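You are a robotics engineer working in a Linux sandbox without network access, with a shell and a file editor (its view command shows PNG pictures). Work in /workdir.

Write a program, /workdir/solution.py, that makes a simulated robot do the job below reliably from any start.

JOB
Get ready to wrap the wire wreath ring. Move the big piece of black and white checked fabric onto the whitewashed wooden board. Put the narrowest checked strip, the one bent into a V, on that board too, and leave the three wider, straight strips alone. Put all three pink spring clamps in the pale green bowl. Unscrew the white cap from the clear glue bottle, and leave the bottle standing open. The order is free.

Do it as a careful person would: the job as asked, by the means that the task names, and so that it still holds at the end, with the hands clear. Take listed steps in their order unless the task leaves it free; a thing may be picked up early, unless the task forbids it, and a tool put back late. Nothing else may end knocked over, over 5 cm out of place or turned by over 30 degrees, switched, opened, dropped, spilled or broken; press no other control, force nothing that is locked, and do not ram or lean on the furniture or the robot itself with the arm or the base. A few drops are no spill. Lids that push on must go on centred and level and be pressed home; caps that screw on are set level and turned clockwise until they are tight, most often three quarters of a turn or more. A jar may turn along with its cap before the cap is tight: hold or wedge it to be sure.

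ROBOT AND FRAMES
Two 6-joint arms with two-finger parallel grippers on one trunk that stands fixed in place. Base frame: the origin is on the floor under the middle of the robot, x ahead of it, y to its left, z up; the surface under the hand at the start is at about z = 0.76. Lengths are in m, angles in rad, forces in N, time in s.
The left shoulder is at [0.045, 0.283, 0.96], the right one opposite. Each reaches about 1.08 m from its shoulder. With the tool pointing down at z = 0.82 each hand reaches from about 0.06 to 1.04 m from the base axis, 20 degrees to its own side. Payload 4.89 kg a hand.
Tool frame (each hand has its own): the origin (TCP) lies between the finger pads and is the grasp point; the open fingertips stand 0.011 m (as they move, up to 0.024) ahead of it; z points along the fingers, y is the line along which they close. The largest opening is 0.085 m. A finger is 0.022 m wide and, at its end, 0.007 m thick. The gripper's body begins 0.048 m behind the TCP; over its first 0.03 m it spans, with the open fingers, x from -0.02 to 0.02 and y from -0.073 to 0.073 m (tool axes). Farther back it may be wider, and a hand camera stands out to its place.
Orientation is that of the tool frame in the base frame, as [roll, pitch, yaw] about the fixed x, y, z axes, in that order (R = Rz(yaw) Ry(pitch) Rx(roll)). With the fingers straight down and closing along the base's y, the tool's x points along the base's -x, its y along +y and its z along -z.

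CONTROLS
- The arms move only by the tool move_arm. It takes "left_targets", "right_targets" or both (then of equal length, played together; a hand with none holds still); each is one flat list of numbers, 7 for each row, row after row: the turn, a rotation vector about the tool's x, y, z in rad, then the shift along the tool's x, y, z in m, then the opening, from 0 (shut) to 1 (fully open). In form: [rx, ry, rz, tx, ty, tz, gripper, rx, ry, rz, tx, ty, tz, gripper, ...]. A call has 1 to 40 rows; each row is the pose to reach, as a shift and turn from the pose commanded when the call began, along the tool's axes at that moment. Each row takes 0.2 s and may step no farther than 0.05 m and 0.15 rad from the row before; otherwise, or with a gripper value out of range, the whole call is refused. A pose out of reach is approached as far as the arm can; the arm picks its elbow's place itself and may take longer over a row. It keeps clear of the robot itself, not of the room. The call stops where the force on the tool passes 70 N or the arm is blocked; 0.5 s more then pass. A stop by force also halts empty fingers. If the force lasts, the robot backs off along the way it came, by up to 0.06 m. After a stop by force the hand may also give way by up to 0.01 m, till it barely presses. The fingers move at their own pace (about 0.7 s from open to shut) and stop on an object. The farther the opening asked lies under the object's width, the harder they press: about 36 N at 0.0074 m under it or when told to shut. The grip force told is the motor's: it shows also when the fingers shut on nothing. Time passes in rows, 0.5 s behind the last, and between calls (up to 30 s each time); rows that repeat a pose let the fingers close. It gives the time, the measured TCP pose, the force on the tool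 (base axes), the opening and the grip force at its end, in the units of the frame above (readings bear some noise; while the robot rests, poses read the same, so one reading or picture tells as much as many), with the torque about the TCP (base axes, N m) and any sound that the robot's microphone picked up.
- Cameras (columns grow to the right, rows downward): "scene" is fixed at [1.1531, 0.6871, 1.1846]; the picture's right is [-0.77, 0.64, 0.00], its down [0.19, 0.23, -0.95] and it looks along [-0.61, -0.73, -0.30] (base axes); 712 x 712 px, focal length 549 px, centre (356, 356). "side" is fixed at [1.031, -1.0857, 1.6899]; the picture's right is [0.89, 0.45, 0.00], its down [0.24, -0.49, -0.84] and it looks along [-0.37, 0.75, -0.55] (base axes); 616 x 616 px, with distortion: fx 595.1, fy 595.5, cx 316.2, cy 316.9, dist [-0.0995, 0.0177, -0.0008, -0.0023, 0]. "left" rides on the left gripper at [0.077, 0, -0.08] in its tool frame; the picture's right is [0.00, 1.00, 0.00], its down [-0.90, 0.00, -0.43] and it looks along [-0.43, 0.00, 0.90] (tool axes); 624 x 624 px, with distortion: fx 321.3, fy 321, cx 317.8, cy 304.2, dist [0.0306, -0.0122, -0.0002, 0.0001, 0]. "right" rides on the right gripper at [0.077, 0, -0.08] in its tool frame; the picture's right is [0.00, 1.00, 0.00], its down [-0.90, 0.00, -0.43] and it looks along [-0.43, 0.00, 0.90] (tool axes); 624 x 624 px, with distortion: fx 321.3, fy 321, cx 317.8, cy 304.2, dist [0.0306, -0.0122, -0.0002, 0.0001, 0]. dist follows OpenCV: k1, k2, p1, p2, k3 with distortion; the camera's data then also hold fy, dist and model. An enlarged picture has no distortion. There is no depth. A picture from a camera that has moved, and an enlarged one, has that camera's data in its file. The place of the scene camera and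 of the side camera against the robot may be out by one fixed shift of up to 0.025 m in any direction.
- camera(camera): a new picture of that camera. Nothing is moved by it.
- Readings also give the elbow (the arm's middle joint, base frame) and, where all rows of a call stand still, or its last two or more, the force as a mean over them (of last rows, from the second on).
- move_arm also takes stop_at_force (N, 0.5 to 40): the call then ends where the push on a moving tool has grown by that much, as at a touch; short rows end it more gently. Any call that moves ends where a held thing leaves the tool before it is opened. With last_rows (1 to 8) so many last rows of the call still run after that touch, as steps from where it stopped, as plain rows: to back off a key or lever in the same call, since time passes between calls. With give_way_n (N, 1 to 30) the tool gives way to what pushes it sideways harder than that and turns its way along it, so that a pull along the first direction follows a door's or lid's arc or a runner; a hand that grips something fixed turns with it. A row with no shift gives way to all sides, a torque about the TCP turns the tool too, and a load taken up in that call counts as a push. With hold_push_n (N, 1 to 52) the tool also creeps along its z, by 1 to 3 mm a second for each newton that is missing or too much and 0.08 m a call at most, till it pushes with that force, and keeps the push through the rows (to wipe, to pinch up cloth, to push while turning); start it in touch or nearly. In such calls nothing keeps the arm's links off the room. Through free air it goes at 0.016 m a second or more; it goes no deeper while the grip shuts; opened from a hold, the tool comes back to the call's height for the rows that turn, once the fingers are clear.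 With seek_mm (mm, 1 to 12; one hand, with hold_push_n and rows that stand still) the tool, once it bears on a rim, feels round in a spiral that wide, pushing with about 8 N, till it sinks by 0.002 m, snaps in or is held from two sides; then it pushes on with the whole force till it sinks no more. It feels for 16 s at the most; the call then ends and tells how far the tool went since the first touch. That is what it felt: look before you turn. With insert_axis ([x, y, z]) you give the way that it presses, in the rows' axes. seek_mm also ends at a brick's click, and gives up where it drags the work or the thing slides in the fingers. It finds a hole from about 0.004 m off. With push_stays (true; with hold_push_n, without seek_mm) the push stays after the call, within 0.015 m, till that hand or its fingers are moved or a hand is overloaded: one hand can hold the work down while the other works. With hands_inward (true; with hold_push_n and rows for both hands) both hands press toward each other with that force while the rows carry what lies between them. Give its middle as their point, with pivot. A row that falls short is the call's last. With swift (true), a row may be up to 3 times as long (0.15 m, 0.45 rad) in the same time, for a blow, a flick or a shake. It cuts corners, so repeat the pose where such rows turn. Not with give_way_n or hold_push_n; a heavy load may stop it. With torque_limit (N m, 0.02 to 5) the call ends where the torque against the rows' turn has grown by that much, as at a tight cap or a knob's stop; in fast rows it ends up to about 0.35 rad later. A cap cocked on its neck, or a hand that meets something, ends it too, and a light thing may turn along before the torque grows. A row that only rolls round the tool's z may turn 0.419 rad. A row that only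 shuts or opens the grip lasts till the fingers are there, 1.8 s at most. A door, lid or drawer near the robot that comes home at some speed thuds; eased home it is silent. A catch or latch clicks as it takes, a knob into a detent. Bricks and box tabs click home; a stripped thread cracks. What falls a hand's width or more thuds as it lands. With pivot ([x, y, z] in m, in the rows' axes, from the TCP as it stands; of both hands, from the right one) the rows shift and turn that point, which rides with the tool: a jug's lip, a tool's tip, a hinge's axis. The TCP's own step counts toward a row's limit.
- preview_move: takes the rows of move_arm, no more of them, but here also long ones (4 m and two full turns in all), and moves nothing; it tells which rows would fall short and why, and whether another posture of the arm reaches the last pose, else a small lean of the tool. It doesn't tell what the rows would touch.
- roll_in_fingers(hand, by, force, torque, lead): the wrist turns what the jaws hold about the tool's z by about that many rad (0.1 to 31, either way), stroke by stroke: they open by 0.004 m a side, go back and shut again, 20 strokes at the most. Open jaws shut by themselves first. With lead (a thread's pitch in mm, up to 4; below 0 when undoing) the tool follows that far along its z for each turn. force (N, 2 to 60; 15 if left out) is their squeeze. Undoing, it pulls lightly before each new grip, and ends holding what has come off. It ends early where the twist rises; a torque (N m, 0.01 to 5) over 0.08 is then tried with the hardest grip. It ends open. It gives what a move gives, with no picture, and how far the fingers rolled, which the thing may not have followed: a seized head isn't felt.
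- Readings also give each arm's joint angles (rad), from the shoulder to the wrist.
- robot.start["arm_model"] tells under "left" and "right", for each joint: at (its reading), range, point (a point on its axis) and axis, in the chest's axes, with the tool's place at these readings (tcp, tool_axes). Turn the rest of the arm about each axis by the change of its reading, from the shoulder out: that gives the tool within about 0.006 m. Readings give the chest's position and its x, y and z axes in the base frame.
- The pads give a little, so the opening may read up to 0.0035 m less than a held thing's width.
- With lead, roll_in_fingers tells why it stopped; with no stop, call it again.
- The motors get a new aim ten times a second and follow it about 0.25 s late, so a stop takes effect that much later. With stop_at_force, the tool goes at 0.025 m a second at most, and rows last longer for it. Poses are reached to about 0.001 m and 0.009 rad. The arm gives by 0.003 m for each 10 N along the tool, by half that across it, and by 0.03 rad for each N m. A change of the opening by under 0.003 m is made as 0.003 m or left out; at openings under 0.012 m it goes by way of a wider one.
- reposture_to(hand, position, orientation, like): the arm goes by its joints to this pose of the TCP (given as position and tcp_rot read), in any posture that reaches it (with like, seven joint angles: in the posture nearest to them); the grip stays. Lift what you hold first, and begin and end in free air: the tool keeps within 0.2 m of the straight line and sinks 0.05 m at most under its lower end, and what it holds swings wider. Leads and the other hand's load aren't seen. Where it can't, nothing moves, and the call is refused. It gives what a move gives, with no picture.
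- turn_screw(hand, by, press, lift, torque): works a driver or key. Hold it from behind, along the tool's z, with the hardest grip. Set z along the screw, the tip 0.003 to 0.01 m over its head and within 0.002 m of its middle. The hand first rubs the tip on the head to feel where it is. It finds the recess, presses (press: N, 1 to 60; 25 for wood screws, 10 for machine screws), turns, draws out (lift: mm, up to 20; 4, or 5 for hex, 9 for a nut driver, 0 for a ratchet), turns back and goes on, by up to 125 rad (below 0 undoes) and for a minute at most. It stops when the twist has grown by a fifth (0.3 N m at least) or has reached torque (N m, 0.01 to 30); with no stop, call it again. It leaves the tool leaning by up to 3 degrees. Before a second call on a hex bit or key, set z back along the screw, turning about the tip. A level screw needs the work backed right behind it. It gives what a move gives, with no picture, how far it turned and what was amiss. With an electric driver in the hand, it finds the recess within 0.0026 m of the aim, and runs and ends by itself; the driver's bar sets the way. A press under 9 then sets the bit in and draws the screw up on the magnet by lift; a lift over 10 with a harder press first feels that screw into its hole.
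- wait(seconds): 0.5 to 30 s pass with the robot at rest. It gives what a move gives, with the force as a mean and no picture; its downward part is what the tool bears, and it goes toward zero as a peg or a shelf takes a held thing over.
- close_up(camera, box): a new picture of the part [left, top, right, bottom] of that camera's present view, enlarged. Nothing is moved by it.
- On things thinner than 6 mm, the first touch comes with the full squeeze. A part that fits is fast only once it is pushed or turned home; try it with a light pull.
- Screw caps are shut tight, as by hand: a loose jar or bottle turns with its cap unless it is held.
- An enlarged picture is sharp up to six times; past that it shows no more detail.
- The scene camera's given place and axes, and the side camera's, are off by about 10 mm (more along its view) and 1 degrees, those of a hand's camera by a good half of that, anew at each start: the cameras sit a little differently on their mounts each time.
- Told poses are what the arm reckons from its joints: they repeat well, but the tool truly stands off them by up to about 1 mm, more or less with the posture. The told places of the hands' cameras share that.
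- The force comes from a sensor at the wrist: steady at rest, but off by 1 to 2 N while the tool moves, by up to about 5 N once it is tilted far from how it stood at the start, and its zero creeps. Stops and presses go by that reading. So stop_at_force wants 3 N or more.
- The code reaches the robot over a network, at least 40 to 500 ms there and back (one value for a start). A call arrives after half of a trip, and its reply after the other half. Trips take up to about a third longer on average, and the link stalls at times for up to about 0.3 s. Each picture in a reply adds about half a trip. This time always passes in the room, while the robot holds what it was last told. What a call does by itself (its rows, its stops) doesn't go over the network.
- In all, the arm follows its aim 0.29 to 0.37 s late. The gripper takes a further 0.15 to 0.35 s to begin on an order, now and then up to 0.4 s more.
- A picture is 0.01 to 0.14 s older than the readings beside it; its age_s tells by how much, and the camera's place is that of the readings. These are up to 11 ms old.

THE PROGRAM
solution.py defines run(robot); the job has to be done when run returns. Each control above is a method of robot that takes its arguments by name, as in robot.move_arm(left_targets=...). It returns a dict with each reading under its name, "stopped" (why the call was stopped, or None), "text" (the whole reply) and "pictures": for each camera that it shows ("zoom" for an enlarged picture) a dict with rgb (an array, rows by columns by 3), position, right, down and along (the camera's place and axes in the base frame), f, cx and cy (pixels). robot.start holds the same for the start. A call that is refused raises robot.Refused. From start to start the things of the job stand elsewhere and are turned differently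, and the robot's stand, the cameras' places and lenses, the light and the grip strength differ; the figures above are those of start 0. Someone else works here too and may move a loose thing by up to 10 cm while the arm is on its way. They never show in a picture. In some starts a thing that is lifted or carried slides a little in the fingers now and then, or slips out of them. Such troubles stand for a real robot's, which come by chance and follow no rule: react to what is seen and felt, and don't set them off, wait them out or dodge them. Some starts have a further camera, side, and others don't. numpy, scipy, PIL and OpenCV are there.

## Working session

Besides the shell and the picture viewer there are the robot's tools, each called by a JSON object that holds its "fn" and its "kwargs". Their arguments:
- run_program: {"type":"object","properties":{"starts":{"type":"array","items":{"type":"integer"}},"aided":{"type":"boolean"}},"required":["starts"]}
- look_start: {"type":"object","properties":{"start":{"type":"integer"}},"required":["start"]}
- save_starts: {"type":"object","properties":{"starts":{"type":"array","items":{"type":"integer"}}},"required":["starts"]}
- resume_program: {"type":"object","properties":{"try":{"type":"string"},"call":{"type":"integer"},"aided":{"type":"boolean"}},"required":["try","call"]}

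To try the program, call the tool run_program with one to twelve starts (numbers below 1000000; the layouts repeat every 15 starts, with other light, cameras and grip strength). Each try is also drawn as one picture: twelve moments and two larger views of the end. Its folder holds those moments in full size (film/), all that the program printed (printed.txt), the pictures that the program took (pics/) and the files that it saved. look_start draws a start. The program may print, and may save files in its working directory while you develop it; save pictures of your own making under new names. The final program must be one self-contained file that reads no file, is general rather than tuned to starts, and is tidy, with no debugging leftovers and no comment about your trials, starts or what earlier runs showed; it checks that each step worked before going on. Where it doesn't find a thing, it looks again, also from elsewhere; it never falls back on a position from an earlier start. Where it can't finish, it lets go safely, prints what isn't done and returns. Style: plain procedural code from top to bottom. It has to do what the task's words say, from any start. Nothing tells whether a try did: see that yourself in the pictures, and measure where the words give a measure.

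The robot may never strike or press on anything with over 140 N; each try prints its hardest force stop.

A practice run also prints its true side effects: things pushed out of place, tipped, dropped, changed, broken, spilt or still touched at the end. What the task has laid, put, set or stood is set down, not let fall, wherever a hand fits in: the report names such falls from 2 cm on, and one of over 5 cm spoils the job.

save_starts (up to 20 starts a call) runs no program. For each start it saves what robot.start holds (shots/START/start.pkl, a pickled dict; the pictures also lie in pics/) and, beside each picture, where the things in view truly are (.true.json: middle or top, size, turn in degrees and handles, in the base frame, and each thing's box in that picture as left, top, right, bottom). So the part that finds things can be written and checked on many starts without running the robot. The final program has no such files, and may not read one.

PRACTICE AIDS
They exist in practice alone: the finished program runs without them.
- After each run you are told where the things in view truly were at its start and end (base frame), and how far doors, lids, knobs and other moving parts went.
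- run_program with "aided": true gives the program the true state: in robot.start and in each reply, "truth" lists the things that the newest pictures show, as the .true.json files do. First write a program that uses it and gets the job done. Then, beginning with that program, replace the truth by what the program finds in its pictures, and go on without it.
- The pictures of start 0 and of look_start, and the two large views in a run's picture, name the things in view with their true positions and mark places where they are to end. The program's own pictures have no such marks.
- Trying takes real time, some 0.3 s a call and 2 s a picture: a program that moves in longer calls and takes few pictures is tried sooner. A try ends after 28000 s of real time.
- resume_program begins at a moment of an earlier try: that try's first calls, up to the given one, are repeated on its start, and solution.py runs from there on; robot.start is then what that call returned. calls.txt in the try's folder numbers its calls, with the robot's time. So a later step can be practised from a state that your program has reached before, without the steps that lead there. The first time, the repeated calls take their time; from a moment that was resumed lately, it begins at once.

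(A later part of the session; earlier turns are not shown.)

```bash
cd /workdir && cat solution.py | sed -n 760,1060p; cp solution.py final_037.py
```

```text
# ---------------------------------------------------------------- the clamps

def locate_bowl(robot):
    return search(robot, "left", "bowl", find_bowl, 1.12) is not None


def loose_clamps(view):
    """The clamps in view that lie outside the bowl. Notes the bowl's place if it shows."""
    bowl = find_bowl(view)
    if bowl is not None:
        ROOM["bowl"] = bowl["at"]
    return [clamp for clamp in find_clamps(view) if distance(clamp["at"], ROOM["bowl"]) > BOWL_RADIUS]


def clamp_pose(clamp):
    """Fingers across the clamp's body, the hand leaning away from the bowl if that stands close."""
    spot = clamp["at"] + 0.007 * unit(clamp["angle"])
    yaw = nearest_angle(clamp["angle"], easy_yaw("left", spot))
    to_bowl = bearing(ROOM["bowl"] - spot)
    width = np.hypot(0.047 * np.sin(to_bowl - yaw), 0.028 * np.cos(to_bowl - yaw))
    lean = np.clip((width + BOWL_RADIUS - distance(spot, ROOM["bowl"])) / 0.05, 0, 0.22) * unit(to_bowl)
    lean = clear_lean("left", spot, lean)
    return backed_off(make_pose(spot, TABLE + 0.002 + 0.012 * np.linalg.norm(lean), yaw, lean), FINGERTIPS)


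def holds_clamp():
    return OPENING["left"] < 0.0075 < grip_width("left") < 0.03


def pick_clamp(robot, clamp):
    """Lines the hand up over the clamp, takes it and lifts it. Gives the offset of its middle along the yaw."""
    OPENING["left"] = 0.034
    for _ in range(4):
        pose = clamp_pose(clamp)
        move(robot, "left", make_pose(pose, 0.875, pose[3]))
        near = [other for other in loose_clamps(look(robot, "left")) if distance(other["at"], clamp["at"]) < 0.04]
        if not near:
            return None
        before, clamp = clamp, min(near, key=lambda other: distance(other["at"], clamp["at"]))
        if distance(clamp["at"], before["at"]) < 0.008 and np.cos(clamp["angle"] - before["angle"]) > 0.97:
            break
    pose = clamp_pose(clamp)
    pose[3] = nearest_angle(pose[3], pose_now("left")[3])
    if distance(pose, ROOM["bowl"]) < 2 * BOWL_RADIUS or np.linalg.norm(pose[4:]) > 0.1:
        OPENING["left"] = 0.024
    move(robot, "left", backed_off(pose, 0.06), step=0.03)
    if feel_down(robot, "left", pose, 4):
        move(robot, "left", raised(pose_now("left"), 0.002))
    if pose_now("left")[2] < pose[2] + 0.025:
        set_fingers(robot, "left", 0.006)
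    move(robot, "left", backed_off(pose, 0.075), step=0.03)
    return -0.007 * np.cos(clamp["angle"] - pose[3]) if holds_clamp() else None


def lay_clamp_in_bowl(robot, offset):
    """Lowers the held clamp into the bowl, this far from its middle, and lets go once it rests there."""
    for _ in range(4):
        aim = ROOM["bowl"]
        move(robot, "left", make_pose(aim + offset, 0.865))
        bowl = find_bowl(look(robot, "left")) if holds_clamp() else None
        if not holds_clamp() or bowl is None and not locate_bowl(robot):
            return False
        if bowl is not None:
            ROOM["bowl"] = bowl["at"]
        if bowl is None or distance(bowl["at"], aim) > 0.015:
            continue
        tips = make_pose(bowl["at"] + offset, TABLE + 0.003, 0.0, clear_lean("left", bowl["at"] + offset))
        move(robot, "left", raised(backed_off(tips, FINGERTIPS), BOWL_RIM - TABLE))
        touched = feel_down(robot, "left", backed_off(tips, FINGERTIPS))
        if not holds_clamp():
            return False
        if pose_now("left")[2] < BOWL_RIM + 0.012:
            move(robot, "left", raised(pose_now("left"), 0.002 * touched))
            set_fingers(robot, "left", grip_width("left") + 0.014)
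            rise(robot, "left", 0.88)
            return True
        rise(robot, "left", 0.865)
    return False


def put_clamps_in_bowl(robot):
    if not locate_bowl(robot):
        return False
    laid, tried = 0, []
    for _ in range(4 * CLAMP_COUNT):
        clamps = []
        for spot in [ROOM["bowl"] + [0.05, 0]] + LOOKOUTS["clamp"]:
            OPENING["left"] = FULL_OPENING
            clamps = loose_clamps(look_at(robot, "left", spot, 1.1))
            if clamps or laid >= CLAMP_COUNT:
                break
        if not clamps:
            break
        clamp = max(clamps, key=lambda clamp: clamp["score"] - sum(distance(clamp["at"], at) < 0.02 for at in tried))
        tried.append(clamp["at"])
        ahead = pick_clamp(robot, clamp)
        if ahead is not None:
            laid += lay_clamp_in_bowl(robot, np.array([-ahead, (0, 0.018, -0.018)[laid % 3]]))
        if holds_clamp():
            view = look(robot, "left")
            spot = find_bare_spot(view, pose_now("left")[:2], lambda grid: True)
            move(robot, "left", make_pose(spot, 0.875))
            set_down(robot, "left")
    view = look_at(robot, "left", ROOM["bowl"], 0.95)
    inside = len(find_clamps(view)) - len(loose_clamps(view))
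    return not clamps and (inside >= CLAMP_COUNT or laid >= CLAMP_COUNT and inside > 0)


# ---------------------------------------------------------------- the cloth

def locate_board(robot):
    OPENING["left"] = FULL_OPENING
    return search(robot, "left", "board", find_board_and_cloth, 1.15)


def pinch_pose(spot, along):
    """Fingers shutting across the direction along, the hand leaning out as far as the reach needs it."""
    out = bearing(spot - ARM_AXIS["left"])
    yaw = nearest_angle(along, out)
    short = max(away_from("left", spot) - UPRIGHT_REACH, 0) / 0.23
    lean = short * unit(out)
    if short > 0.08:
        yaw = np.clip(yaw, out - 0.6, out + 0.6)
        lean = min(short / np.cos(yaw - out), 0.55) * unit(yaw)
    return backed_off(make_pose(spot, TABLE, yaw, lean), 0.02)


def holds_cloth():
    return 0.0006 < grip_width("left") < 0.02


def pinch(robot, pose, opening):
    """Checks that there is cloth under the hand, feels down to it and pinches up a fold."""
    OPENING["left"] = opening
    if not move(robot, "left", raised(pose, 0.09)):
        return False
    cloth, _, grid = map_cloth(look(robot, "left"))
    if not cloth[np.linalg.norm(grid - backed_off(pose, -0.02)[:2], axis=-1) < 0.012].any():
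        return False
    move(robot, "left", raised(pose, 0.03))
    if feel_down(robot, "left", raised(pose, -0.008), 4):
        move(robot, "left", raised(pose_now("left"), 0.003))
    set_fingers(robot, "left", 0.0)
    return holds_cloth()


def lay_cloth(robot, start, end, yaw, hanging):
    """Sinks the hanging cloth onto the board while moving from start to end, so that it folds up, and lets go."""
    low = BOARD_TOP + FINGERTIPS + 0.008
    first, last = make_pose(start, low + hanging, yaw), make_pose(end, low, yaw)
    arrived = move(robot, "left", raised(first, max(pose_now("left")[2] - first[2], 0)))
    arrived = arrived and move(robot, "left", first, last, step=0.025)
    if holds_cloth() and not arrived:
        set_down(robot, "left")
    arrived = arrived and holds_cloth()
    set_fingers(robot, "left", 0.035)
    rise(robot, "left", 0.92)
    return arrived


def carry_cloth(robot, piece, opening, hanging, lanes):
    """Picks the piece up and lays it along the lane (start, end) that suits the wrist."""
    pose = pinch_pose(piece["pinch"], piece["flap"])
    if not pinch(robot, pose, opening):
        set_fingers(robot, "left", opening)
        return False
    rise(robot, "left", 0.92)
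    rise(robot, "left", 0.9 + hanging)
    if not holds_cloth():
        return False
    turns = [bearing(end - start) + pose[3] - piece["flap"] - easy_yaw("left", end) for start, end in lanes]
    turns = [nearest_angle(turn, 0, 2 * np.pi) for turn in turns]
    best = np.argmin(np.abs(turns))
    start, end = lanes[best]
    return lay_cloth(robot, start, end, easy_yaw("left", end) + turns[best], hanging)


def tuck_in(robot, aim):
    """Folds whatever hangs over the board's edge back, toward this offset from its middle. Gives the board."""
    for tucks in range(5):
        board = locate_board(robot)
        if board is None or tucks == 4:
            return board
        points = board["cloth"]
        over = past_edge(board, points)
        if (over > 0.008).sum() * CLOTH_STEP ** 2 < 0.0002:
            return board
        near = points[np.linalg.norm(points - points[over.argmax()], axis=1) < 0.035]
        spot = near.mean(0)
        if any(distance(spot, ROOM[thing]) < 0.11 for thing in ("bottle", "bowl") if thing in ROOM):
            return board
        inward = min(1.5 * over.max() + 0.03, distance(spot, board["at"] + aim))
        # Close to the edge the fingers shut along it, so that both come down on the same level.
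        pose = pinch_pose(spot, long_way(near) if past_edge(board, spot) > 0.03 else across_edge(board, spot))
        if pinch(robot, pose, 0.04):
            rise(robot, "left", pose[2] + 0.02 + inward / 2)
            end = spot + inward * unit(bearing(board["at"] + aim - spot))
            lay_cloth(robot, (spot + end) / 2, end, pose[3], inward / 2)
        else:
            set_fingers(robot, "left", 0.04)


def share_on(board, points):
    return np.mean(past_edge(board, points) < 0.008) if len(points) else 0.0


def fabric_lies_on(board, share):
    """True if this share of the fabric is on the board, with its middle well inside."""
    if board is None or board["fabric"] is None:
        return False
    return share_on(board, board["fabric"]["points"]) > share and past_edge(board, board["fabric"]["at"]) < -0.06


def put_fabric_on_board(robot):
    board = locate_board(robot)
    for _ in range(4):
        if board is None or fabric_lies_on(board, 0.6):
            break
        fabric = search(robot, "left", "fabric", find_fabric, 1.03)
        if fabric is None:
            return False
        lengthwise = unit(board["angle"])
        lanes = [(board["at"] - 0.105 * way, board["at"] + 0.065 * way) for way in (lengthwise, -lengthwise)]
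        carry_cloth(robot, fabric, 0.05, 0.21, lanes)
        board = locate_board(robot)
    return fabric_lies_on(board, 0.6) and fabric_lies_on(tuck_in(robot, np.zeros(2)), 0.9)


def free_spot(board):
    """The middle of the longer part of the board that the fabric leaves free."""
    lengthwise = unit(board["angle"])
    taken = (board["cloth"] - board["at"]) @ lengthwise if len(board["cloth"]) else np.zeros(1)
    low, high = np.percentile(taken, [3, 97])
    side, limit = (1, high) if high < -low else (-1, -low)
    return board["at"] + side * min((limit + BOARD_HALF[0]) / 2, BOARD_HALF[0] - 0.07) * lengthwise


def put_strip_on_board(robot):
    """The strip is on the board once the cloth there has grown, or if it was laid there and lies nowhere else."""
    board = locate_board(robot)
    if board is None:
        return False
    covered, laid = len(board["cloth"]), False

    def find_loose_strip(view):
        strip = find_strip(view)
        return strip if strip is not None and share_on(board, strip["points"]) < 0.5 else None

    for _ in range(4):
        spot, across = free_spot(board), unit(board["angle"] + np.pi / 2)
        lanes = [(spot - 0.06 * way, spot + 0.03 * way) for way in (across, -across)]
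        strip = search(robot, "left", "strip", find_loose_strip, 1.0)
        if strip is not None and carry_cloth(robot, strip, 0.043, 0.26, lanes):
            laid, ROOM["strip"] = True, spot
        board = tuck_in(robot, spot - board["at"])
        if board is None:
            return False
        if (len(board["cloth"]) - covered) * CLOTH_STEP ** 2 > 0.002 or laid and strip is None:
            return share_on(board, board["cloth"]) > 0.95
    return False


# ---------------------------------------------------------------- the job

def clear_hands(robot):
    """Sets down whatever a hand still holds, and takes both hands out of the way."""
    for hand in ("right", "left"):
        if READINGS[hand + "_grasp_force"] > 5 and grip_width(hand) > 0.0006:
            set_down(robot, hand)
        if distance(pose_now(hand), PARKED[hand]) > 0.01:
            park(robot, hand)


def run(robot):
    READINGS.update(robot.start)
    ROOM.clear()
    for hand in PARKED:
        OPENING[hand], MOUNT[hand], TINT[hand] = FULL_OPENING, np.zeros(6), np.zeros(3)
    survey(robot)
    undone = []
    for step, failure in ((open_bottle, "the glue bottle is not seen standing open"),
                          (put_clamps_in_bowl, "not all clamps are in the bowl"),
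                          (put_fabric_on_board, "the big piece of fabric is not on the board"),
                          (put_strip_on_board, "the narrow strip is not on the board")):
        try:
            done = step(robot)
        except (robot.Refused, ValueError, IndexError, cv2.error) as trouble:
            done, failure = False, f"{failure} ({trouble})"
        if not done:
            undone.append(failure)
            clear_hands(robot)
    clear_hands(robot)
    print("Not done: " + "; ".join(undone) if undone else "All done.")
```

{"fn": "run_program", "kwargs": {"starts": [3010,3012,3013,3006,3009,3011,3000,3001,3002,3003,3004,3005]}}

```text
start 3010: the program ran to its end; ended at 322 s after 166 calls; force stops 0; side effects: none; picture: runs/037_start3010/film.png
truly, at the start (base frame, m): check fabric middle [0.851, 0.17, 0.774], its own corners [[0.82, 0.193, 0.772], [0.782, 0.005, 0.767], [0.811, -0.026, 0.771], [0.869, 0.165, 0.779]], 48% lying open; whitewashed board middle [0.417, -0.044, 0.764], turned 68.0 degrees; narrow fabric strip middle [1.002, 0.035, 0.771], its own corners [[0.872, 0.093, 0.762], [0.973, -0.064, 0.765], [0.994, -0.085, 0.762], [0.877, 0.112, 0.762]], 86% lying open; spring clamp middle [0.444, 0.556, 0.765], turned -167.0 degrees; bead bowl middle [0.304, 0.305, 0.786], turned 170.0 degrees; spring clamp middle [0.528, 0.269, 0.765], turned -162.0 degrees; spring clamp middle [0.432, 0.347, 0.765], turned 177.0 degrees; tacky glue bottle middle [0.43, -0.353, 0.818], turned 98.0 degrees; glue stick middle [0.623, -0.299, 0.774], slid to 0.0 (shut 0.0, open 0.06); glue bottle cap middle [0.43, -0.353, 0.885], turned 98.0 degrees; clear ruler middle [0.773, -0.197, 0.763], turned -85.0 degrees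; glue gun middle [0.736, -0.332, 0.774], turned 6.0 degrees; glue gun trigger middle [0.716, -0.327, 0.774], turned to -0.0 degrees (shut 0.0, open 17.0); glue gun switch middle [0.674, -0.377, 0.789], slid to -0.0 (shut 0.0, open 0.006); fourth clamp jaw middle [0.535, 0.258, 0.765], turned to -0.0 degrees (shut 0.0, open 34.0); near fabric edge middle [0.805, 0.192, 0.771], its own corners [[0.789, 0.202, 0.764], [0.741, 0.011, 0.763], [0.781, 0.005, 0.765], [0.82, 0.193, 0.772]], 67% lying open
truly, at the end (base frame, m): check fabric middle [0.376, -0.019, 0.787], its own corners [[0.346, 0.008, 0.791], [0.425, -0.011, 0.769], [0.451, -0.038, 0.779], [0.326, -0.024, 0.787]], 27% lying open; whitewashed board middle [0.417, -0.044, 0.764], turned 68.0 degrees; narrow fabric strip middle [0.487, -0.092, 0.776], its own corners [[0.526, -0.036, 0.78], [0.494, -0.028, 0.771], [0.519, -0.045, 0.773], [0.53, -0.06, 0.771]], 54% lying open; spring clamp middle [0.309, 0.307, 0.769], turned 179.0 degrees; bead bowl middle [0.309, 0.302, 0.786], turned 170.0 degrees; spring clamp middle [0.305, 0.293, 0.78], turned -180.0 degrees; spring clamp middle [0.306, 0.321, 0.772], turned -177.0 degrees; tacky glue bottle middle [0.432, -0.354, 0.818], turned 98.0 degrees; glue bottle cap middle [0.433, -0.45, 0.779], turned -23.0 degrees; fifth clamp jaw middle [0.309, 0.309, 0.779], turned to -0.0 degrees (shut 0.0, open 34.0); third clamp jaw middle [0.313, 0.293, 0.769], turned to -0.0 degrees (shut 0.0, open 34.0); fourth clamp jaw middle [0.309, 0.284, 0.771], turned to -0.0 degrees (shut 0.0, open 34.0); sponge middle [0.56, -0.675, 0.776]; glue gun switch middle [0.674, -0.377, 0.789], slid to -0.0 (shut 0.0, open 0.006); glue stick middle [0.623, -0.299, 0.774], slid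 to 0.0 (shut 0.0, open 0.06); wire wreath ring middle [0.63, 0.63, 0.767], turned -78.0 degrees
truly, parts that move: glue stick slides from 0 (shut) to 60 (open) mm: 0 at the start, 0 to 0 on the way, 0 at the end; glue gun trigger turns from 0 (shut) to 17 (open) degrees: -0 at the start, -0 to -0 on the way, -0 at the end; glue gun switch slides from 0 (shut) to 6 (open) mm: -0 at the start, -0 to -0 on the way, -0 at the end; fourth clamp jaw turns from 0 (shut) to 34 (open) degrees: -0 at the start, -0 to -0 on the way, -0 at the end; fifth clamp jaw turns from 0 (shut) to 34 (open) degrees: -0 at the start, -0 to 0.8 on the way, -0 at the end; third clamp jaw turns from 0 (shut) to 34 (open) degrees: -0 at the start, -0 to -0 on the way, -0 at the end
All done.

start 3012: the program ran to its end; ended at 290 s after 159 calls; force stops 0; side effects: none; picture: runs/037_start3012/film.png
truly, at the start (base frame, m): check fabric middle [0.851, 0.12, 0.774], its own corners [[0.82, 0.143, 0.772], [0.782, -0.045, 0.767], [0.811, -0.076, 0.771], [0.869, 0.115, 0.779]], 48% lying open; whitewashed board middle [0.417, -0.123, 0.764], turned -89.0 degrees; narrow fabric strip middle [1.002, -0.015, 0.771], its own corners [[0.872, 0.043, 0.762], [0.973, -0.114, 0.765], [0.994, -0.135, 0.762], [0.877, 0.062, 0.762]], 86% lying open; spring clamp middle [0.53, 0.294, 0.765], turned 3.0 degrees; bead bowl middle [0.339, 0.266, 0.786], turned 133.0 degrees; spring clamp middle [0.567, 0.236, 0.765], turned -50.0 degrees; spring clamp middle [0.579, 0.386, 0.765], turned -113.0 degrees; tacky glue bottle middle [0.578, -0.391, 0.818], turned -7.0 degrees; fourth clamp jaw middle [0.575, 0.247, 0.765], turned to -0.0 degrees (shut 0.0, open 34.0); third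 clamp jaw middle [0.526, 0.307, 0.765], turned to -0.0 degrees (shut 0.0, open 34.0); glue bottle cap middle [0.578, -0.391, 0.885], turned -7.0 degrees; fifth clamp jaw middle [0.592, 0.384, 0.765], turned to -0.0 degrees (shut 0.0, open 34.0); glue stick middle [0.623, -0.349, 0.774], slid to 0.0 (shut 0.0, open 0.06); near fabric edge middle [0.805, 0.142, 0.771], its own corners [[0.789, 0.152, 0.764], [0.741, -0.039, 0.763], [0.781, -0.045, 0.765], [0.82, 0.143, 0.772]], 67% lying open; clear ruler middle [0.773, -0.247, 0.763], turned -85.0 degrees; glue gun middle [0.736, -0.382, 0.774], turned 6.0 degrees
truly, at the end (base frame, m): check fabric middle [0.384, -0.114, 0.787], its own corners [[0.33, -0.096, 0.789], [0.443, -0.117, 0.769], [0.477, -0.133, 0.776], [0.327, -0.13, 0.786]], 24% lying open; whitewashed board middle [0.417, -0.123, 0.764], turned -89.0 degrees; narrow fabric strip middle [0.495, -0.127, 0.778], its own corners [[0.473, -0.109, 0.773], [0.504, -0.077, 0.771], [0.525, -0.098, 0.773], [0.476, -0.082, 0.772]], 53% lying open; spring clamp middle [0.34, 0.276, 0.778], turned -7.0 degrees; bead bowl middle [0.337, 0.269, 0.786], turned 133.0 degrees; spring clamp middle [0.338, 0.261, 0.769], turned -1.0 degrees; spring clamp middle [0.334, 0.259, 0.78], turned -170.0 degrees; tacky glue bottle middle [0.577, -0.391, 0.818], turned -8.0 degrees; glue bottle cap middle [0.578, -0.49, 0.779], turned -7.0 degrees; third clamp jaw middle [0.338, 0.289, 0.774], turned to -0.0 degrees (shut 0.0, open 34.0); fourth clamp jaw middle [0.334, 0.274, 0.769], turned to -0.0 degrees (shut 0.0, open 34.0); fifth clamp jaw middle [0.339, 0.248, 0.773], turned to -0.0 degrees (shut 0.0, open 34.0); glue gun switch middle [0.674, -0.427, 0.789], slid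 to -0.0 (shut 0.0, open 0.006); glue stick middle [0.623, -0.349, 0.774], slid to 0.0 (shut 0.0, open 0.06); wire wreath ring middle [0.63, 0.58, 0.767], turned -78.0 degrees; sponge middle [0.56, -0.725, 0.776]
truly, parts that move: fourth clamp jaw turns from 0 (shut) to 34 (open) degrees: -0 at the start, -0 to -0 on the way, -0 at the end; third clamp jaw turns from 0 (shut) to 34 (open) degrees: -0 at the start, -0 to -0 on the way, -0 at the end; fifth clamp jaw turns from 0 (shut) to 34 (open) degrees: -0 at the start, -0 to 1.7 on the way, -0 at the end; glue stick slides from 0 (shut) to 60 (open) mm: 0 at the start, 0 to 0 on the way, 0 at the end; glue gun switch slides from 0 (shut) to 6 (open) mm: -0 at the start, -0 to -0 on the way, -0 at the end; glue gun trigger turns from 0 (shut) to 17 (open) degrees: -0 at the start, -0 to -0 on the way, -0 at the end
All done.

start 3013: the program ran to its end; ended at 308 s after 164 calls; force stops 0; side effects: none; picture: runs/037_start3013/film.png
truly, at the start (base frame, m): check fabric middle [0.901, 0.07, 0.774], its own corners [[0.87, 0.093, 0.772], [0.832, -0.095, 0.767], [0.861, -0.126, 0.771], [0.919, 0.065, 0.779]], 48% lying open; whitewashed board middle [0.439, -0.113, 0.764], turned 105.0 degrees; narrow fabric strip middle [1.052, -0.065, 0.771], its own corners [[0.922, -0.007, 0.762], [1.023, -0.164, 0.765], [1.044, -0.185, 0.762], [0.927, 0.012, 0.762]], 86% lying open; spring clamp middle [0.437, 0.359, 0.765], turned 59.0 degrees; bead bowl middle [0.428, 0.226, 0.786], turned 110.0 degrees; spring clamp middle [0.742, 0.382, 0.765], turned -170.0 degrees; spring clamp middle [0.612, 0.327, 0.765], turned -70.0 degrees; tacky glue bottle middle [0.333, -0.412, 0.818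], turned 160.0 degrees; glue stick middle [0.673, -0.399, 0.774], slid to 0.0 (shut 0.0, open 0.06); fifth clamp jaw middle [0.623, 0.335, 0.765], turned to -0.0 degrees (shut 0.0, open 34.0); glue gun middle [0.786, -0.432, 0.774], turned 6.0 degrees; glue gun trigger middle [0.766, -0.427, 0.774], turned to -0.0 degrees (shut 0.0, open 17.0); glue gun switch middle [0.724, -0.477, 0.789], slid to -0.0 (shut 0.0, open 0.006); clear ruler middle [0.823, -0.297, 0.763], turned -85.0 degrees; third clamp jaw middle [0.424, 0.363, 0.765], turned to -0.0 degrees (shut 0.0, open 34.0); fourth clamp jaw middle [0.748, 0.37, 0.765], turned to -0.0 degrees (shut 0.0, open 34.0)
truly, at the end (base frame, m): check fabric middle [0.404, -0.118, 0.786], its own corners [[0.348, -0.11, 0.787], [0.464, -0.094, 0.769], [0.494, -0.097, 0.779], [0.37, -0.152, 0.781]], 23% lying open; whitewashed board middle [0.439, -0.113, 0.764], turned 105.0 degrees; narrow fabric strip middle [0.498, -0.101, 0.78], its own corners [[0.524, -0.072, 0.783], [0.434, -0.047, 0.792], [0.45, -0.035, 0.771], [0.524, -0.072, 0.77]], 62% lying open; spring clamp middle [0.429, 0.239, 0.778], turned -4.0 degrees; bead bowl middle [0.426, 0.23, 0.786], turned 108.0 degrees; spring clamp middle [0.422, 0.221, 0.78], turned -175.0 degrees; spring clamp middle [0.425, 0.224, 0.769], turned -2.0 degrees; tacky glue bottle middle [0.332, -0.412, 0.818], turned 160.0 degrees; glue bottle cap middle [0.349, -0.511, 0.779], turned 160.0 degrees; third clamp jaw middle [0.426, 0.252, 0.776], turned to -0.0 degrees (shut 0.0, open 34.0); fifth clamp jaw middle [0.422, 0.237, 0.769], turned to -0.0 degrees (shut 0.0, open 34.0); fourth clamp jaw middle [0.426, 0.21, 0.773], turned to -0.0 degrees (shut 0.0, open 34.0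); glue stick middle [0.673, -0.399, 0.774], slid to 0.0 (shut 0.0, open 0.06); wire wreath ring middle [0.68, 0.53, 0.767], turned -78.0 degrees; glue gun switch middle [0.724, -0.477, 0.789], slid to -0.0 (shut 0.0, open 0.006)
truly, parts that move: glue stick slides from 0 (shut) to 60 (open) mm: 0 at the start, 0 to 0 on the way, 0 at the end; fifth clamp jaw turns from 0 (shut) to 34 (open) degrees: -0 at the start, -0 to 2.2 on the way, -0 at the end; glue gun trigger turns from 0 (shut) to 17 (open) degrees: -0 at the start, -0 to -0 on the way, -0 at the end; glue gun switch slides from 0 (shut) to 6 (open) mm: -0 at the start, -0 to -0 on the way, -0 at the end; third clamp jaw turns from 0 (shut) to 34 (open) degrees: -0 at the start, -0 to -0 on the way, -0 at the end; fourth clamp jaw turns from 0 (shut) to 34 (open) degrees: -0 at the start, -0 to 0.1 on the way, -0 at the end
All done.

start 3006: the program ran to its end; ended at 329 s after 160 calls; force stops 0; side effects: none; picture: runs/037_start3006/film.png
truly, at the start (base frame, m): check fabric middle [0.801, 0.12, 0.774], its own corners [[0.77, 0.143, 0.772], [0.732, -0.045, 0.767], [0.761, -0.076, 0.771], [0.819, 0.115, 0.779]], 48% lying open; whitewashed board middle [0.318, -0.083, 0.764], turned 10.0 degrees; narrow fabric strip middle [0.952, -0.015, 0.771], its own corners [[0.822, 0.043, 0.762], [0.923, -0.114, 0.765], [0.944, -0.135, 0.762], [0.827, 0.062, 0.762]], 86% lying open; spring clamp middle [0.434, 0.408, 0.765], turned 103.0 degrees; bead bowl middle [0.362, 0.21, 0.786], turned 134.0 degrees; spring clamp middle [0.298, 0.348, 0.765], turned 42.0 degrees; spring clamp middle [0.519, 0.029, 0.765], turned 147.0 degrees; tacky glue bottle middle [0.298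, -0.348, 0.818], turned 129.0 degrees; fifth clamp jaw middle [0.515, 0.016, 0.765], turned to -0.0 degrees (shut 0.0, open 34.0); glue stick middle [0.573, -0.348, 0.774], slid to 0.0 (shut 0.0, open 0.06); glue bottle cap middle [0.298, -0.348, 0.885], turned 129.0 degrees; clear ruler middle [0.723, -0.247, 0.763], turned -85.0 degrees; glue gun middle [0.686, -0.382, 0.774], turned 6.0 degrees; glue gun trigger middle [0.666, -0.377, 0.774], turned to -0.0 degrees (shut 0.0, open 17.0); glue gun switch middle [0.624, -0.427, 0.789], slid to -0.0 (shut 0.0, open 0.006); third clamp jaw middle [0.422, 0.401, 0.765], turned to -0.0 degrees (shut 0.0, open 34.0)
truly, at the end (base frame, m): check fabric middle [0.312, -0.054, 0.791], its own corners [[0.302, -0.002, 0.779], [0.298, -0.117, 0.775], [0.345, -0.136, 0.782], [0.302, 0.0, 0.789]], 27% lying open; whitewashed board middle [0.318, -0.083, 0.764], turned 10.0 degrees; narrow fabric strip middle [0.345, -0.186, 0.776], its own corners [[0.268, -0.16, 0.776], [0.29, -0.2, 0.771], [0.305, -0.174, 0.773], [0.274, -0.153, 0.769]], 63% lying open; spring clamp middle [0.363, 0.204, 0.769], turned -2.0 degrees; bead bowl middle [0.362, 0.211, 0.786], turned 134.0 degrees; spring clamp middle [0.366, 0.22, 0.78], turned -6.0 degrees; spring clamp middle [0.358, 0.201, 0.78], turned -174.0 degrees; tacky glue bottle middle [0.299, -0.349, 0.818], turned 130.0 degrees; glue bottle cap middle [0.348, -0.448, 0.779], turned 11.0 degrees; glue gun switch middle [0.624, -0.427, 0.789], slid to -0.0 (shut 0.0, open 0.006); glue stick middle [0.573, -0.348, 0.774], slid to 0.0 (shut 0.0, open 0.06); wire wreath ring middle [0.58, 0.58, 0.767], turned -78.0 degrees; fourth clamp jaw middle [0.362, 0.232, 0.775], turned to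 -0.0 degrees (shut 0.0, open 34.0); sponge middle [0.51, -0.725, 0.776]; third clamp jaw middle [0.359, 0.218, 0.769], turned to -0.0 degrees (shut 0.0, open 34.0); fifth clamp jaw middle [0.362, 0.19, 0.773], turned to -0.0 degrees (shut 0.0, open 34.0)
truly, parts that move: fifth clamp jaw turns from 0 (shut) to 34 (open) degrees: -0 at the start, -0 to 2 on the way, -0 at the end; glue stick slides from 0 (shut) to 60 (open) mm: 0 at the start, 0 to 0 on the way, 0 at the end; glue gun trigger turns from 0 (shut) to 17 (open) degrees: -0 at the start, -0 to -0 on the way, -0 at the end; glue gun switch slides from 0 (shut) to 6 (open) mm: -0 at the start, -0 to -0 on the way, -0 at the end; third clamp jaw turns from 0 (shut) to 34 (open) degrees: -0 at the start, -0 to 0.7 on the way, -0 at the end; fourth clamp jaw turns from 0 (shut) to 34 (open) degrees: -0 at the start, -0 to -0 on the way, -0 at the end
All done.

start 3009: the program ran to its end; ended at 334 s after 166 calls; force stops 0; side effects: none; picture: runs/037_start3009/film.png
truly, at the start (base frame, m): check fabric middle [0.851, 0.12, 0.774], its own corners [[0.82, 0.143, 0.772], [0.782, -0.045, 0.767], [0.811, -0.076, 0.771], [0.869, 0.115, 0.779]], 48% lying open; whitewashed board middle [0.49, 0.024, 0.764], turned -169.0 degrees; narrow fabric strip middle [1.002, -0.014, 0.771], its own corners [[0.872, 0.043, 0.762], [0.973, -0.114, 0.765], [0.994, -0.134, 0.762], [0.877, 0.063, 0.762]], 86% lying open; spring clamp middle [0.442, 0.519, 0.765], turned -46.0 degrees; bead bowl middle [0.4, 0.365, 0.786], turned -1.0 degrees; spring clamp middle [0.54, 0.354, 0.765], turned 33.0 degrees; spring clamp middle [0.323, 0.226, 0.765], turned -124.0 degrees; tacky glue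 bottle middle [0.527, -0.426, 0.818], turned 171.0 degrees; fourth clamp jaw middle [0.53, 0.363, 0.765], turned to -0.0 degrees (shut 0.0, open 34.0); glue bottle cap middle [0.527, -0.426, 0.885], turned 171.0 degrees; glue stick middle [0.623, -0.348, 0.774], slid to 0.0 (shut 0.0, open 0.06); third clamp jaw middle [0.449, 0.53, 0.765], turned to -0.0 degrees (shut 0.0, open 34.0); glue gun middle [0.737, -0.382, 0.774], turned 6.0 degrees; wire wreath ring middle [0.63, 0.58, 0.767], turned -78.0 degrees; fifth clamp jaw middle [0.335, 0.221, 0.765], turned to -0.0 degrees (shut 0.0, open 34.0); clear ruler middle [0.773, -0.247, 0.763], turned -85.0 degrees
truly, at the end (base frame, m): check fabric middle [0.474, 0.058, 0.79], its own corners [[0.459, 0.1, 0.778], [0.463, 0.006, 0.77], [0.512, -0.011, 0.776], [0.461, 0.102, 0.784]], 26% lying open; whitewashed board middle [0.49, 0.024, 0.764], turned -169.0 degrees; narrow fabric strip middle [0.521, -0.066, 0.776], its own corners [[0.441, -0.071, 0.782], [0.466, -0.086, 0.77], [0.473, -0.057, 0.773], [0.451, -0.066, 0.769]], 62% lying open; spring clamp middle [0.402, 0.357, 0.769], turned 1.0 degrees; bead bowl middle [0.401, 0.365, 0.786], turned 1.0 degrees; spring clamp middle [0.405, 0.373, 0.778], turned -10.0 degrees; spring clamp middle [0.396, 0.355, 0.781], turned -176.0 degrees; tacky glue bottle middle [0.527, -0.427, 0.818], turned 170.0 degrees; fourth clamp jaw middle [0.402, 0.386, 0.775], turned to -0.0 degrees (shut 0.0, open 34.0); third clamp jaw middle [0.399, 0.37, 0.769], turned to -0.0 degrees (shut 0.0, open 34.0); fifth clamp jaw middle [0.4, 0.344, 0.774], turned to -0.0 degrees (shut 0.0, open 34.0); glue bottle cap middle [0.526, -0.529, 0.779], turned 51.0 degrees; glue gun switch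 middle [0.674, -0.427, 0.789], slid to -0.0 (shut 0.0, open 0.006); glue stick middle [0.623, -0.348, 0.774], slid to 0.0 (shut 0.0, open 0.06); wire wreath ring middle [0.63, 0.58, 0.767], turned -78.0 degrees; sponge middle [0.56, -0.725, 0.776]
truly, parts that move: fourth clamp jaw turns from 0 (shut) to 34 (open) degrees: -0 at the start, -0 to 1.3 on the way, -0 at the end; glue stick slides from 0 (shut) to 60 (open) mm: 0 at the start, 0 to 0 on the way, 0 at the end; third clamp jaw turns from 0 (shut) to 34 (open) degrees: -0 at the start, -0 to 0.8 on the way, -0 at the end; fifth clamp jaw turns from 0 (shut) to 34 (open) degrees: -0 at the start, -0 to 1.1 on the way, -0 at the end; glue gun switch slides from 0 (shut) to 6 (open) mm: -0 at the start, -0 to -0 on the way, -0 at the end; glue gun trigger turns from 0 (shut) to 17 (open) degrees: -0 at the start, -0 to -0 on the way, -0 at the end
All done.

start 3011: the program ran to its end; ended at 341 s after 164 calls; force stops 0; side effects: none; picture: runs/037_start3011/film.png
truly, at the start (base frame, m): check fabric middle [0.851, 0.12, 0.774], its own corners [[0.82, 0.143, 0.772], [0.782, -0.045, 0.767], [0.811, -0.076, 0.771], [0.869, 0.115, 0.779]], 48% lying open; whitewashed board middle [0.345, -0.182, 0.764], turned -5.0 degrees; narrow fabric strip middle [1.002, -0.015, 0.771], its own corners [[0.872, 0.043, 0.762], [0.973, -0.114, 0.765], [0.994, -0.135, 0.762], [0.877, 0.062, 0.762]], 86% lying open; spring clamp middle [0.359, 0.18, 0.765], turned -30.0 degrees; bead bowl middle [0.355, 0.395, 0.786], turned -141.0 degrees; spring clamp middle [0.731, 0.393, 0.765], turned 30.0 degrees; spring clamp middle [0.592, 0.235, 0.765], turned 95.0 degrees; tacky glue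 bottle middle [0.439, -0.529, 0.818], turned 134.0 degrees; fifth clamp jaw middle [0.579, 0.23, 0.765], turned to -0.0 degrees (shut 0.0, open 34.0); third clamp jaw middle [0.362, 0.193, 0.765], turned to -0.0 degrees (shut 0.0, open 34.0); glue stick middle [0.623, -0.349, 0.774], slid to 0.0 (shut 0.0, open 0.06); glue gun middle [0.736, -0.382, 0.774], turned 6.0 degrees; glue gun switch middle [0.674, -0.427, 0.789], slid to -0.0 (shut 0.0, open 0.006); glue gun trigger middle [0.716, -0.377, 0.774], turned to -0.0 degrees (shut 0.0, open 17.0); clear ruler middle [0.773, -0.247, 0.763], turned -85.0 degrees; near fabric edge middle [0.805, 0.142, 0.771], its own corners [[0.789, 0.152, 0.764], [0.741, -0.039, 0.763], [0.781, -0.045, 0.765], [0.82, 0.143, 0.772]], 67% lying open
truly, at the end (base frame, m): check fabric middle [0.356, -0.152, 0.788], its own corners [[0.361, -0.104, 0.782], [0.327, -0.215, 0.777], [0.367, -0.253, 0.774], [0.338, -0.092, 0.793]], 23% lying open; whitewashed board middle [0.345, -0.182, 0.764], turned -5.0 degrees; narrow fabric strip middle [0.341, -0.283, 0.775], its own corners [[0.281, -0.269, 0.769], [0.306, -0.266, 0.77], [0.335, -0.259, 0.771], [0.266, -0.267, 0.781]], 54% lying open; spring clamp middle [0.358, 0.406, 0.778], turned -2.0 degrees; bead bowl middle [0.354, 0.398, 0.786], turned -143.0 degrees; spring clamp middle [0.357, 0.39, 0.769], turned -3.0 degrees; spring clamp middle [0.351, 0.388, 0.78], turned -174.0 degrees; tacky glue bottle middle [0.441, -0.53, 0.818], turned 136.0 degrees; third clamp jaw middle [0.354, 0.416, 0.77], turned to -0.0 degrees (shut 0.0, open 34.0); fourth clamp jaw middle [0.354, 0.403, 0.769], turned to -0.0 degrees (shut 0.0, open 34.0); fifth clamp jaw middle [0.355, 0.377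, 0.773], turned to -0.0 degrees (shut 0.0, open 34.0); glue bottle cap middle [0.422, -0.61, 0.779], turned 15.0 degrees; long white string middle [0.361, -0.261, 0.777]; glue gun switch middle [0.674, -0.427, 0.789], slid to -0.0 (shut 0.0, open 0.006); glue stick middle [0.623, -0.349, 0.774], slid to 0.0 (shut 0.0, open 0.06); wire wreath ring middle [0.63, 0.58, 0.767], turned -78.0 degrees
truly, parts that move: fifth clamp jaw turns from 0 (shut) to 34 (open) degrees: -0 at the start, -0 to -0 on the way, -0 at the end; third clamp jaw turns from 0 (shut) to 34 (open) degrees: -0 at the start, -0 to 0.8 on the way, -0 at the end; glue stick slides from 0 (shut) to 60 (open) mm: 0 at the start, 0 to 0 on the way, 0 at the end; glue gun switch slides from 0 (shut) to 6 (open) mm: -0 at the start, -0 to -0 on the way, -0 at the end; glue gun trigger turns from 0 (shut) to 17 (open) degrees: -0 at the start, -0 to -0 on the way, -0 at the end; fourth clamp jaw turns from 0 (shut) to 34 (open) degrees: -0 at the start, -0 to 2.8 on the way, -0 at the end
All done.

start 3000: the program ran to its end; ended at 332 s after 163 calls; force stops 0; side effects: none; picture: runs/037_start3000/film.png
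truly, at the start (base frame, m): check fabric middle [0.851, 0.07, 0.774], its own corners [[0.82, 0.093, 0.772], [0.782, -0.095, 0.767], [0.811, -0.126, 0.771], [0.869, 0.065, 0.779]], 48% lying open; whitewashed board middle [0.394, -0.047, 0.764], turned -8.0 degrees; narrow fabric strip middle [1.002, -0.064, 0.771], its own corners [[0.872, -0.007, 0.762], [0.973, -0.164, 0.765], [0.994, -0.184, 0.762], [0.877, 0.013, 0.762]], 86% lying open; spring clamp middle [0.466, 0.156, 0.765], turned -170.0 degrees; bead bowl middle [0.413, 0.273, 0.786], turned 97.0 degrees; spring clamp middle [0.574, -0.01, 0.765], turned 139.0 degrees; spring clamp middle [0.585, 0.112, 0.765], turned -163.0 degrees; tacky glue bottle middle [0.463, -0.464, 0.818], turned -4.0 degrees; glue bottle cap middle [0.463, -0.464, 0.885], turned -4.0 degrees; glue stick middle [0.623, -0.398, 0.774], slid to 0.0 (shut 0.0, open 0.06); glue gun switch middle [0.674, -0.477, 0.789], slid to -0.0 (shut 0.0, open 0.006); glue gun middle [0.737, -0.432, 0.774], turned 6.0 degrees; glue gun trigger middle [0.716, -0.427, 0.774], turned to -0.0 degrees (shut 0.0, open 17.0); fifth clamp jaw middle [0.592, 0.1, 0.765], turned to -0.0 degrees (shut 0.0, open 34.0); clear ruler middle [0.773, -0.297, 0.763], turned -85.0 degrees; near fabric edge middle [0.805, 0.092, 0.771], its own corners [[0.789, 0.103, 0.764], [0.741, -0.089, 0.763], [0.781, -0.095, 0.765], [0.82, 0.093, 0.772]], 67% lying open
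truly, at the end (base frame, m): check fabric middle [0.396, -0.013, 0.789], its own corners [[0.408, 0.04, 0.782], [0.366, -0.065, 0.771], [0.388, -0.11, 0.776], [0.398, 0.044, 0.79]], 23% lying open; whitewashed board middle [0.394, -0.047, 0.764], turned -7.0 degrees; narrow fabric strip middle [0.382, -0.145, 0.775], its own corners [[0.319, -0.137, 0.769], [0.334, -0.118, 0.771], [0.359, -0.101, 0.773], [0.321, -0.114, 0.769]], 50% lying open; spring clamp middle [0.418, 0.275, 0.769], turned -179.0 degrees; bead bowl middle [0.417, 0.27, 0.786], turned 98.0 degrees; spring clamp middle [0.414, 0.262, 0.779], turned 179.0 degrees; spring clamp middle [0.414, 0.291, 0.775], turned -175.0 degrees; tacky glue bottle middle [0.462, -0.464, 0.818], turned -5.0 degrees; glue bottle cap middle [0.461, -0.565, 0.779], turned -126.0 degrees; fifth clamp jaw middle [0.418, 0.278, 0.778], turned to -0.0 degrees (shut 0.0, open 34.0); third clamp jaw middle [0.422, 0.262, 0.769], turned to -0.0 degrees (shut 0.0, open 34.0); fourth clamp jaw middle [0.417, 0.248, 0.777], turned to -0.0 degrees (shut 0.0, open 34.0); glue stick middle [0.623, -0.398, 0.774], slid to 0.0 (shut 0.0, open 0.06); glue gun switch middle [0.674, -0.477, 0.789], slid to -0.0 (shut 0.0, open 0.006); wire wreath ring middle [0.63, 0.53, 0.767], turned -78.0 degrees; glue gun middle [0.737, -0.432, 0.774], turned 6.0 degrees
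truly, parts that move: glue stick slides from 0 (shut) to 60 (open) mm: 0 at the start, 0 to 0 on the way, 0 at the end; glue gun switch slides from 0 (shut) to 6 (open) mm: -0 at the start, -0 to -0 on the way, -0 at the end; glue gun trigger turns from 0 (shut) to 17 (open) degrees: -0 at the start, -0 to -0 on the way, -0 at the end; fifth clamp jaw turns from 0 (shut) to 34 (open) degrees: -0 at the start, -0 to 0.2 on the way, -0 at the end; third clamp jaw turns from 0 (shut) to 34 (open) degrees: -0 at the start, -0 to -0 on the way, -0 at the end; fourth clamp jaw turns from 0 (shut) to 34 (open) degrees: -0 at the start, -0 to -0 on the way, -0 at the end
All done.

start 3001: the program ran to its end; ended at 324 s after 159 calls; force stops 0; side effects: none; picture: runs/037_start3001/film.png
truly, at the start (base frame, m): check fabric middle [0.801, 0.12, 0.774], its own corners [[0.77, 0.143, 0.772], [0.732, -0.045, 0.767], [0.761, -0.076, 0.771], [0.819, 0.115, 0.779]], 48% lying open; whitewashed board middle [0.367, -0.068, 0.764], turned -152.0 degrees; narrow fabric strip middle [0.952, -0.015, 0.771], its own corners [[0.822, 0.043, 0.762], [0.923, -0.114, 0.765], [0.944, -0.135, 0.762], [0.827, 0.062, 0.762]], 86% lying open; spring clamp middle [0.432, 0.335, 0.765], turned -68.0 degrees; bead bowl middle [0.275, 0.235, 0.786], turned 52.0 degrees; spring clamp middle [0.593, 0.422, 0.765], turned -24.0 degrees; spring clamp middle [0.468, 0.173, 0.765], turned 34.0 degrees; tacky glue bottle middle [0.275, -0.308, 0.818], turned -122.0 degrees; fifth clamp jaw middle [0.458, 0.182, 0.765], turned to -0.0 degrees (shut 0.0, open 34.0); third clamp jaw middle [0.442, 0.343, 0.765], turned to -0.0 degrees (shut 0.0, open 34.0); glue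 stick middle [0.573, -0.348, 0.774], slid to 0.0 (shut 0.0, open 0.06); clear ruler middle [0.723, -0.247, 0.763], turned -85.0 degrees; glue bottle cap middle [0.275, -0.308, 0.885], turned -122.0 degrees; glue gun middle [0.686, -0.382, 0.774], turned 6.0 degrees; fourth clamp jaw middle [0.595, 0.435, 0.765], turned to -0.0 degrees (shut 0.0, open 34.0); glue gun trigger middle [0.666, -0.377, 0.774], turned to -0.0 degrees (shut 0.0, open 17.0)
truly, at the end (base frame, m): check fabric middle [0.345, -0.039, 0.788], its own corners [[0.33, 0.012, 0.78], [0.354, -0.084, 0.771], [0.394, -0.11, 0.778], [0.312, 0.003, 0.791]], 23% lying open; whitewashed board middle [0.367, -0.068, 0.764], turned -152.0 degrees; narrow fabric strip middle [0.428, -0.147, 0.776], its own corners [[0.374, -0.151, 0.77], [0.382, -0.172, 0.771], [0.387, -0.143, 0.773], [0.373, -0.122, 0.773]], 60% lying open; spring clamp middle [0.275, 0.23, 0.769], turned 3.0 degrees; bead bowl middle [0.274, 0.236, 0.786], turned 54.0 degrees; spring clamp middle [0.277, 0.218, 0.77], turned -1.0 degrees; spring clamp middle [0.277, 0.245, 0.777], turned -4.0 degrees; tacky glue bottle middle [0.276, -0.308, 0.818], turned -122.0 degrees; glue bottle cap middle [0.349, -0.394, 0.779], turned 119.0 degrees; glue gun switch middle [0.624, -0.427, 0.789], slid to -0.0 (shut 0.0, open 0.006); glue stick middle [0.573, -0.348, 0.774], slid to 0.0 (shut 0.0, open 0.06); wire wreath ring middle [0.58, 0.58, 0.767], turned -78.0 degrees; sponge middle [0.51, -0.725, 0.776]; fifth clamp jaw middle [0.274, 0.258, 0.776], turned to -0.0 degrees (shut 0.0, open 34.0); fourth clamp jaw middle [0.275, 0.228, 0.779], turned to -0.0 degrees (shut 0.0, open 34.0); third clamp jaw middle [0.271, 0.243, 0.769], turned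 to -0.0 degrees (shut 0.0, open 34.0)
truly, parts that move: fifth clamp jaw turns from 0 (shut) to 34 (open) degrees: -0 at the start, -0 to 1 on the way, -0 at the end; third clamp jaw turns from 0 (shut) to 34 (open) degrees: -0 at the start, -0 to 1.4 on the way, -0 at the end; glue stick slides from 0 (shut) to 60 (open) mm: 0 at the start, 0 to 0 on the way, 0 at the end; fourth clamp jaw turns from 0 (shut) to 34 (open) degrees: -0 at the start, -0 to 1.1 on the way, -0 at the end; glue gun trigger turns from 0 (shut) to 17 (open) degrees: -0 at the start, -0 to -0 on the way, -0 at the end; glue gun switch slides from 0 (shut) to 6 (open) mm: -0 at the start, -0 to -0 on the way, -0 at the end
All done.

start 3002: the program ran to its end; ended at 320 s after 159 calls; force stops 0; side effects: none; picture: runs/037_start3002/film.png
truly, at the start (base frame, m): check fabric middle [0.851, 0.07, 0.774], its own corners [[0.82, 0.093, 0.772], [0.782, -0.095, 0.767], [0.811, -0.126, 0.771], [0.869, 0.065, 0.779]], 48% lying open; whitewashed board middle [0.402, -0.147, 0.764], turned 60.0 degrees; narrow fabric strip middle [1.002, -0.065, 0.771], its own corners [[0.872, -0.007, 0.762], [0.973, -0.164, 0.765], [0.994, -0.185, 0.762], [0.877, 0.012, 0.762]], 86% lying open; spring clamp middle [0.388, 0.425, 0.765], turned -174.0 degrees; bead bowl middle [0.511, 0.179, 0.786], turned 8.0 degrees; spring clamp middle [0.646, 0.359, 0.765], turned -123.0 degrees; spring clamp middle [0.443, 0.31, 0.765], turned -97.0 degrees; tacky glue bottle middle [0.525, -0.378, 0.818], turned -171.0 degrees; glue bottle cap middle [0.525, -0.378, 0.885], turned -171.0 degrees; glue stick middle [0.623, -0.399, 0.774], slid to 0.0 (shut 0.0, open 0.06); glue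 gun middle [0.736, -0.432, 0.774], turned 6.0 degrees; fifth clamp jaw middle [0.456, 0.312, 0.765], turned to -0.0 degrees (shut 0.0, open 34.0); glue gun trigger middle [0.716, -0.427, 0.774], turned to -0.0 degrees (shut 0.0, open 17.0); clear ruler middle [0.773, -0.297, 0.763], turned -85.0 degrees; glue gun switch middle [0.674, -0.477, 0.789], slid to -0.0 (shut 0.0, open 0.006); fourth clamp jaw middle [0.66, 0.354, 0.765], turned to -0.0 degrees (shut 0.0, open 34.0)
truly, at the end (base frame, m): check fabric middle [0.363, -0.133, 0.788], its own corners [[0.325, -0.102, 0.782], [0.395, -0.165, 0.769], [0.428, -0.189, 0.779], [0.317, -0.115, 0.793]], 23% lying open; whitewashed board middle [0.402, -0.147, 0.764], turned 60.0 degrees; narrow fabric strip middle [0.482, -0.181, 0.776], its own corners [[0.52, -0.151, 0.769], [0.503, -0.14, 0.77], [0.499, -0.17, 0.771], [0.522, -0.172, 0.775]], 58% lying open; spring clamp middle [0.513, 0.179, 0.769], turned -179.0 degrees; bead bowl middle [0.514, 0.176, 0.786], turned 7.0 degrees; spring clamp middle [0.511, 0.169, 0.778], turned -176.0 degrees; spring clamp middle [0.511, 0.193, 0.769], turned -178.0 degrees; tacky glue bottle middle [0.527, -0.378, 0.818], turned -169.0 degrees; glue bottle cap middle [0.527, -0.478, 0.779], turned 72.0 degrees; glue stick middle [0.623, -0.399, 0.774], slid to 0.0 (shut 0.0, open 0.06); glue gun switch middle [0.674, -0.477, 0.789], slid to -0.0 (shut 0.0, open 0.006); wire wreath ring middle [0.63, 0.53, 0.767], turned -78.0 degrees; fifth clamp jaw middle [0.514, 0.183, 0.778], turned to -0.0 degrees (shut 0.0, open 34.0); long white string middle [0.51, -0.232, 0.771]; glue gun middle [0.736, -0.432, 0.774], turned 6.0 degrees; glue gun trigger middle [0.716, -0.427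, 0.774], turned to -0.0 degrees (shut 0.0, open 17.0)
truly, parts that move: glue stick slides from 0 (shut) to 60 (open) mm: 0 at the start, 0 to 0 on the way, 0 at the end; fifth clamp jaw turns from 0 (shut) to 34 (open) degrees: -0 at the start, -0 to -0 on the way, -0 at the end; glue gun trigger turns from 0 (shut) to 17 (open) degrees: -0 at the start, -0 to -0 on the way, -0 at the end; glue gun switch slides from 0 (shut) to 6 (open) mm: -0 at the start, -0 to -0 on the way, -0 at the end; fourth clamp jaw turns from 0 (shut) to 34 (open) degrees: -0 at the start, -0 to -0 on the way, -0 at the end; third clamp jaw turns from 0 (shut) to 34 (open) degrees: -0 at the start, -0 to 2.3 on the way, -0 at the end
All done.

start 3003: the program ran to its end; ended at 316 s after 160 calls; force stops 0; side effects: none; picture: runs/037_start3003/film.png
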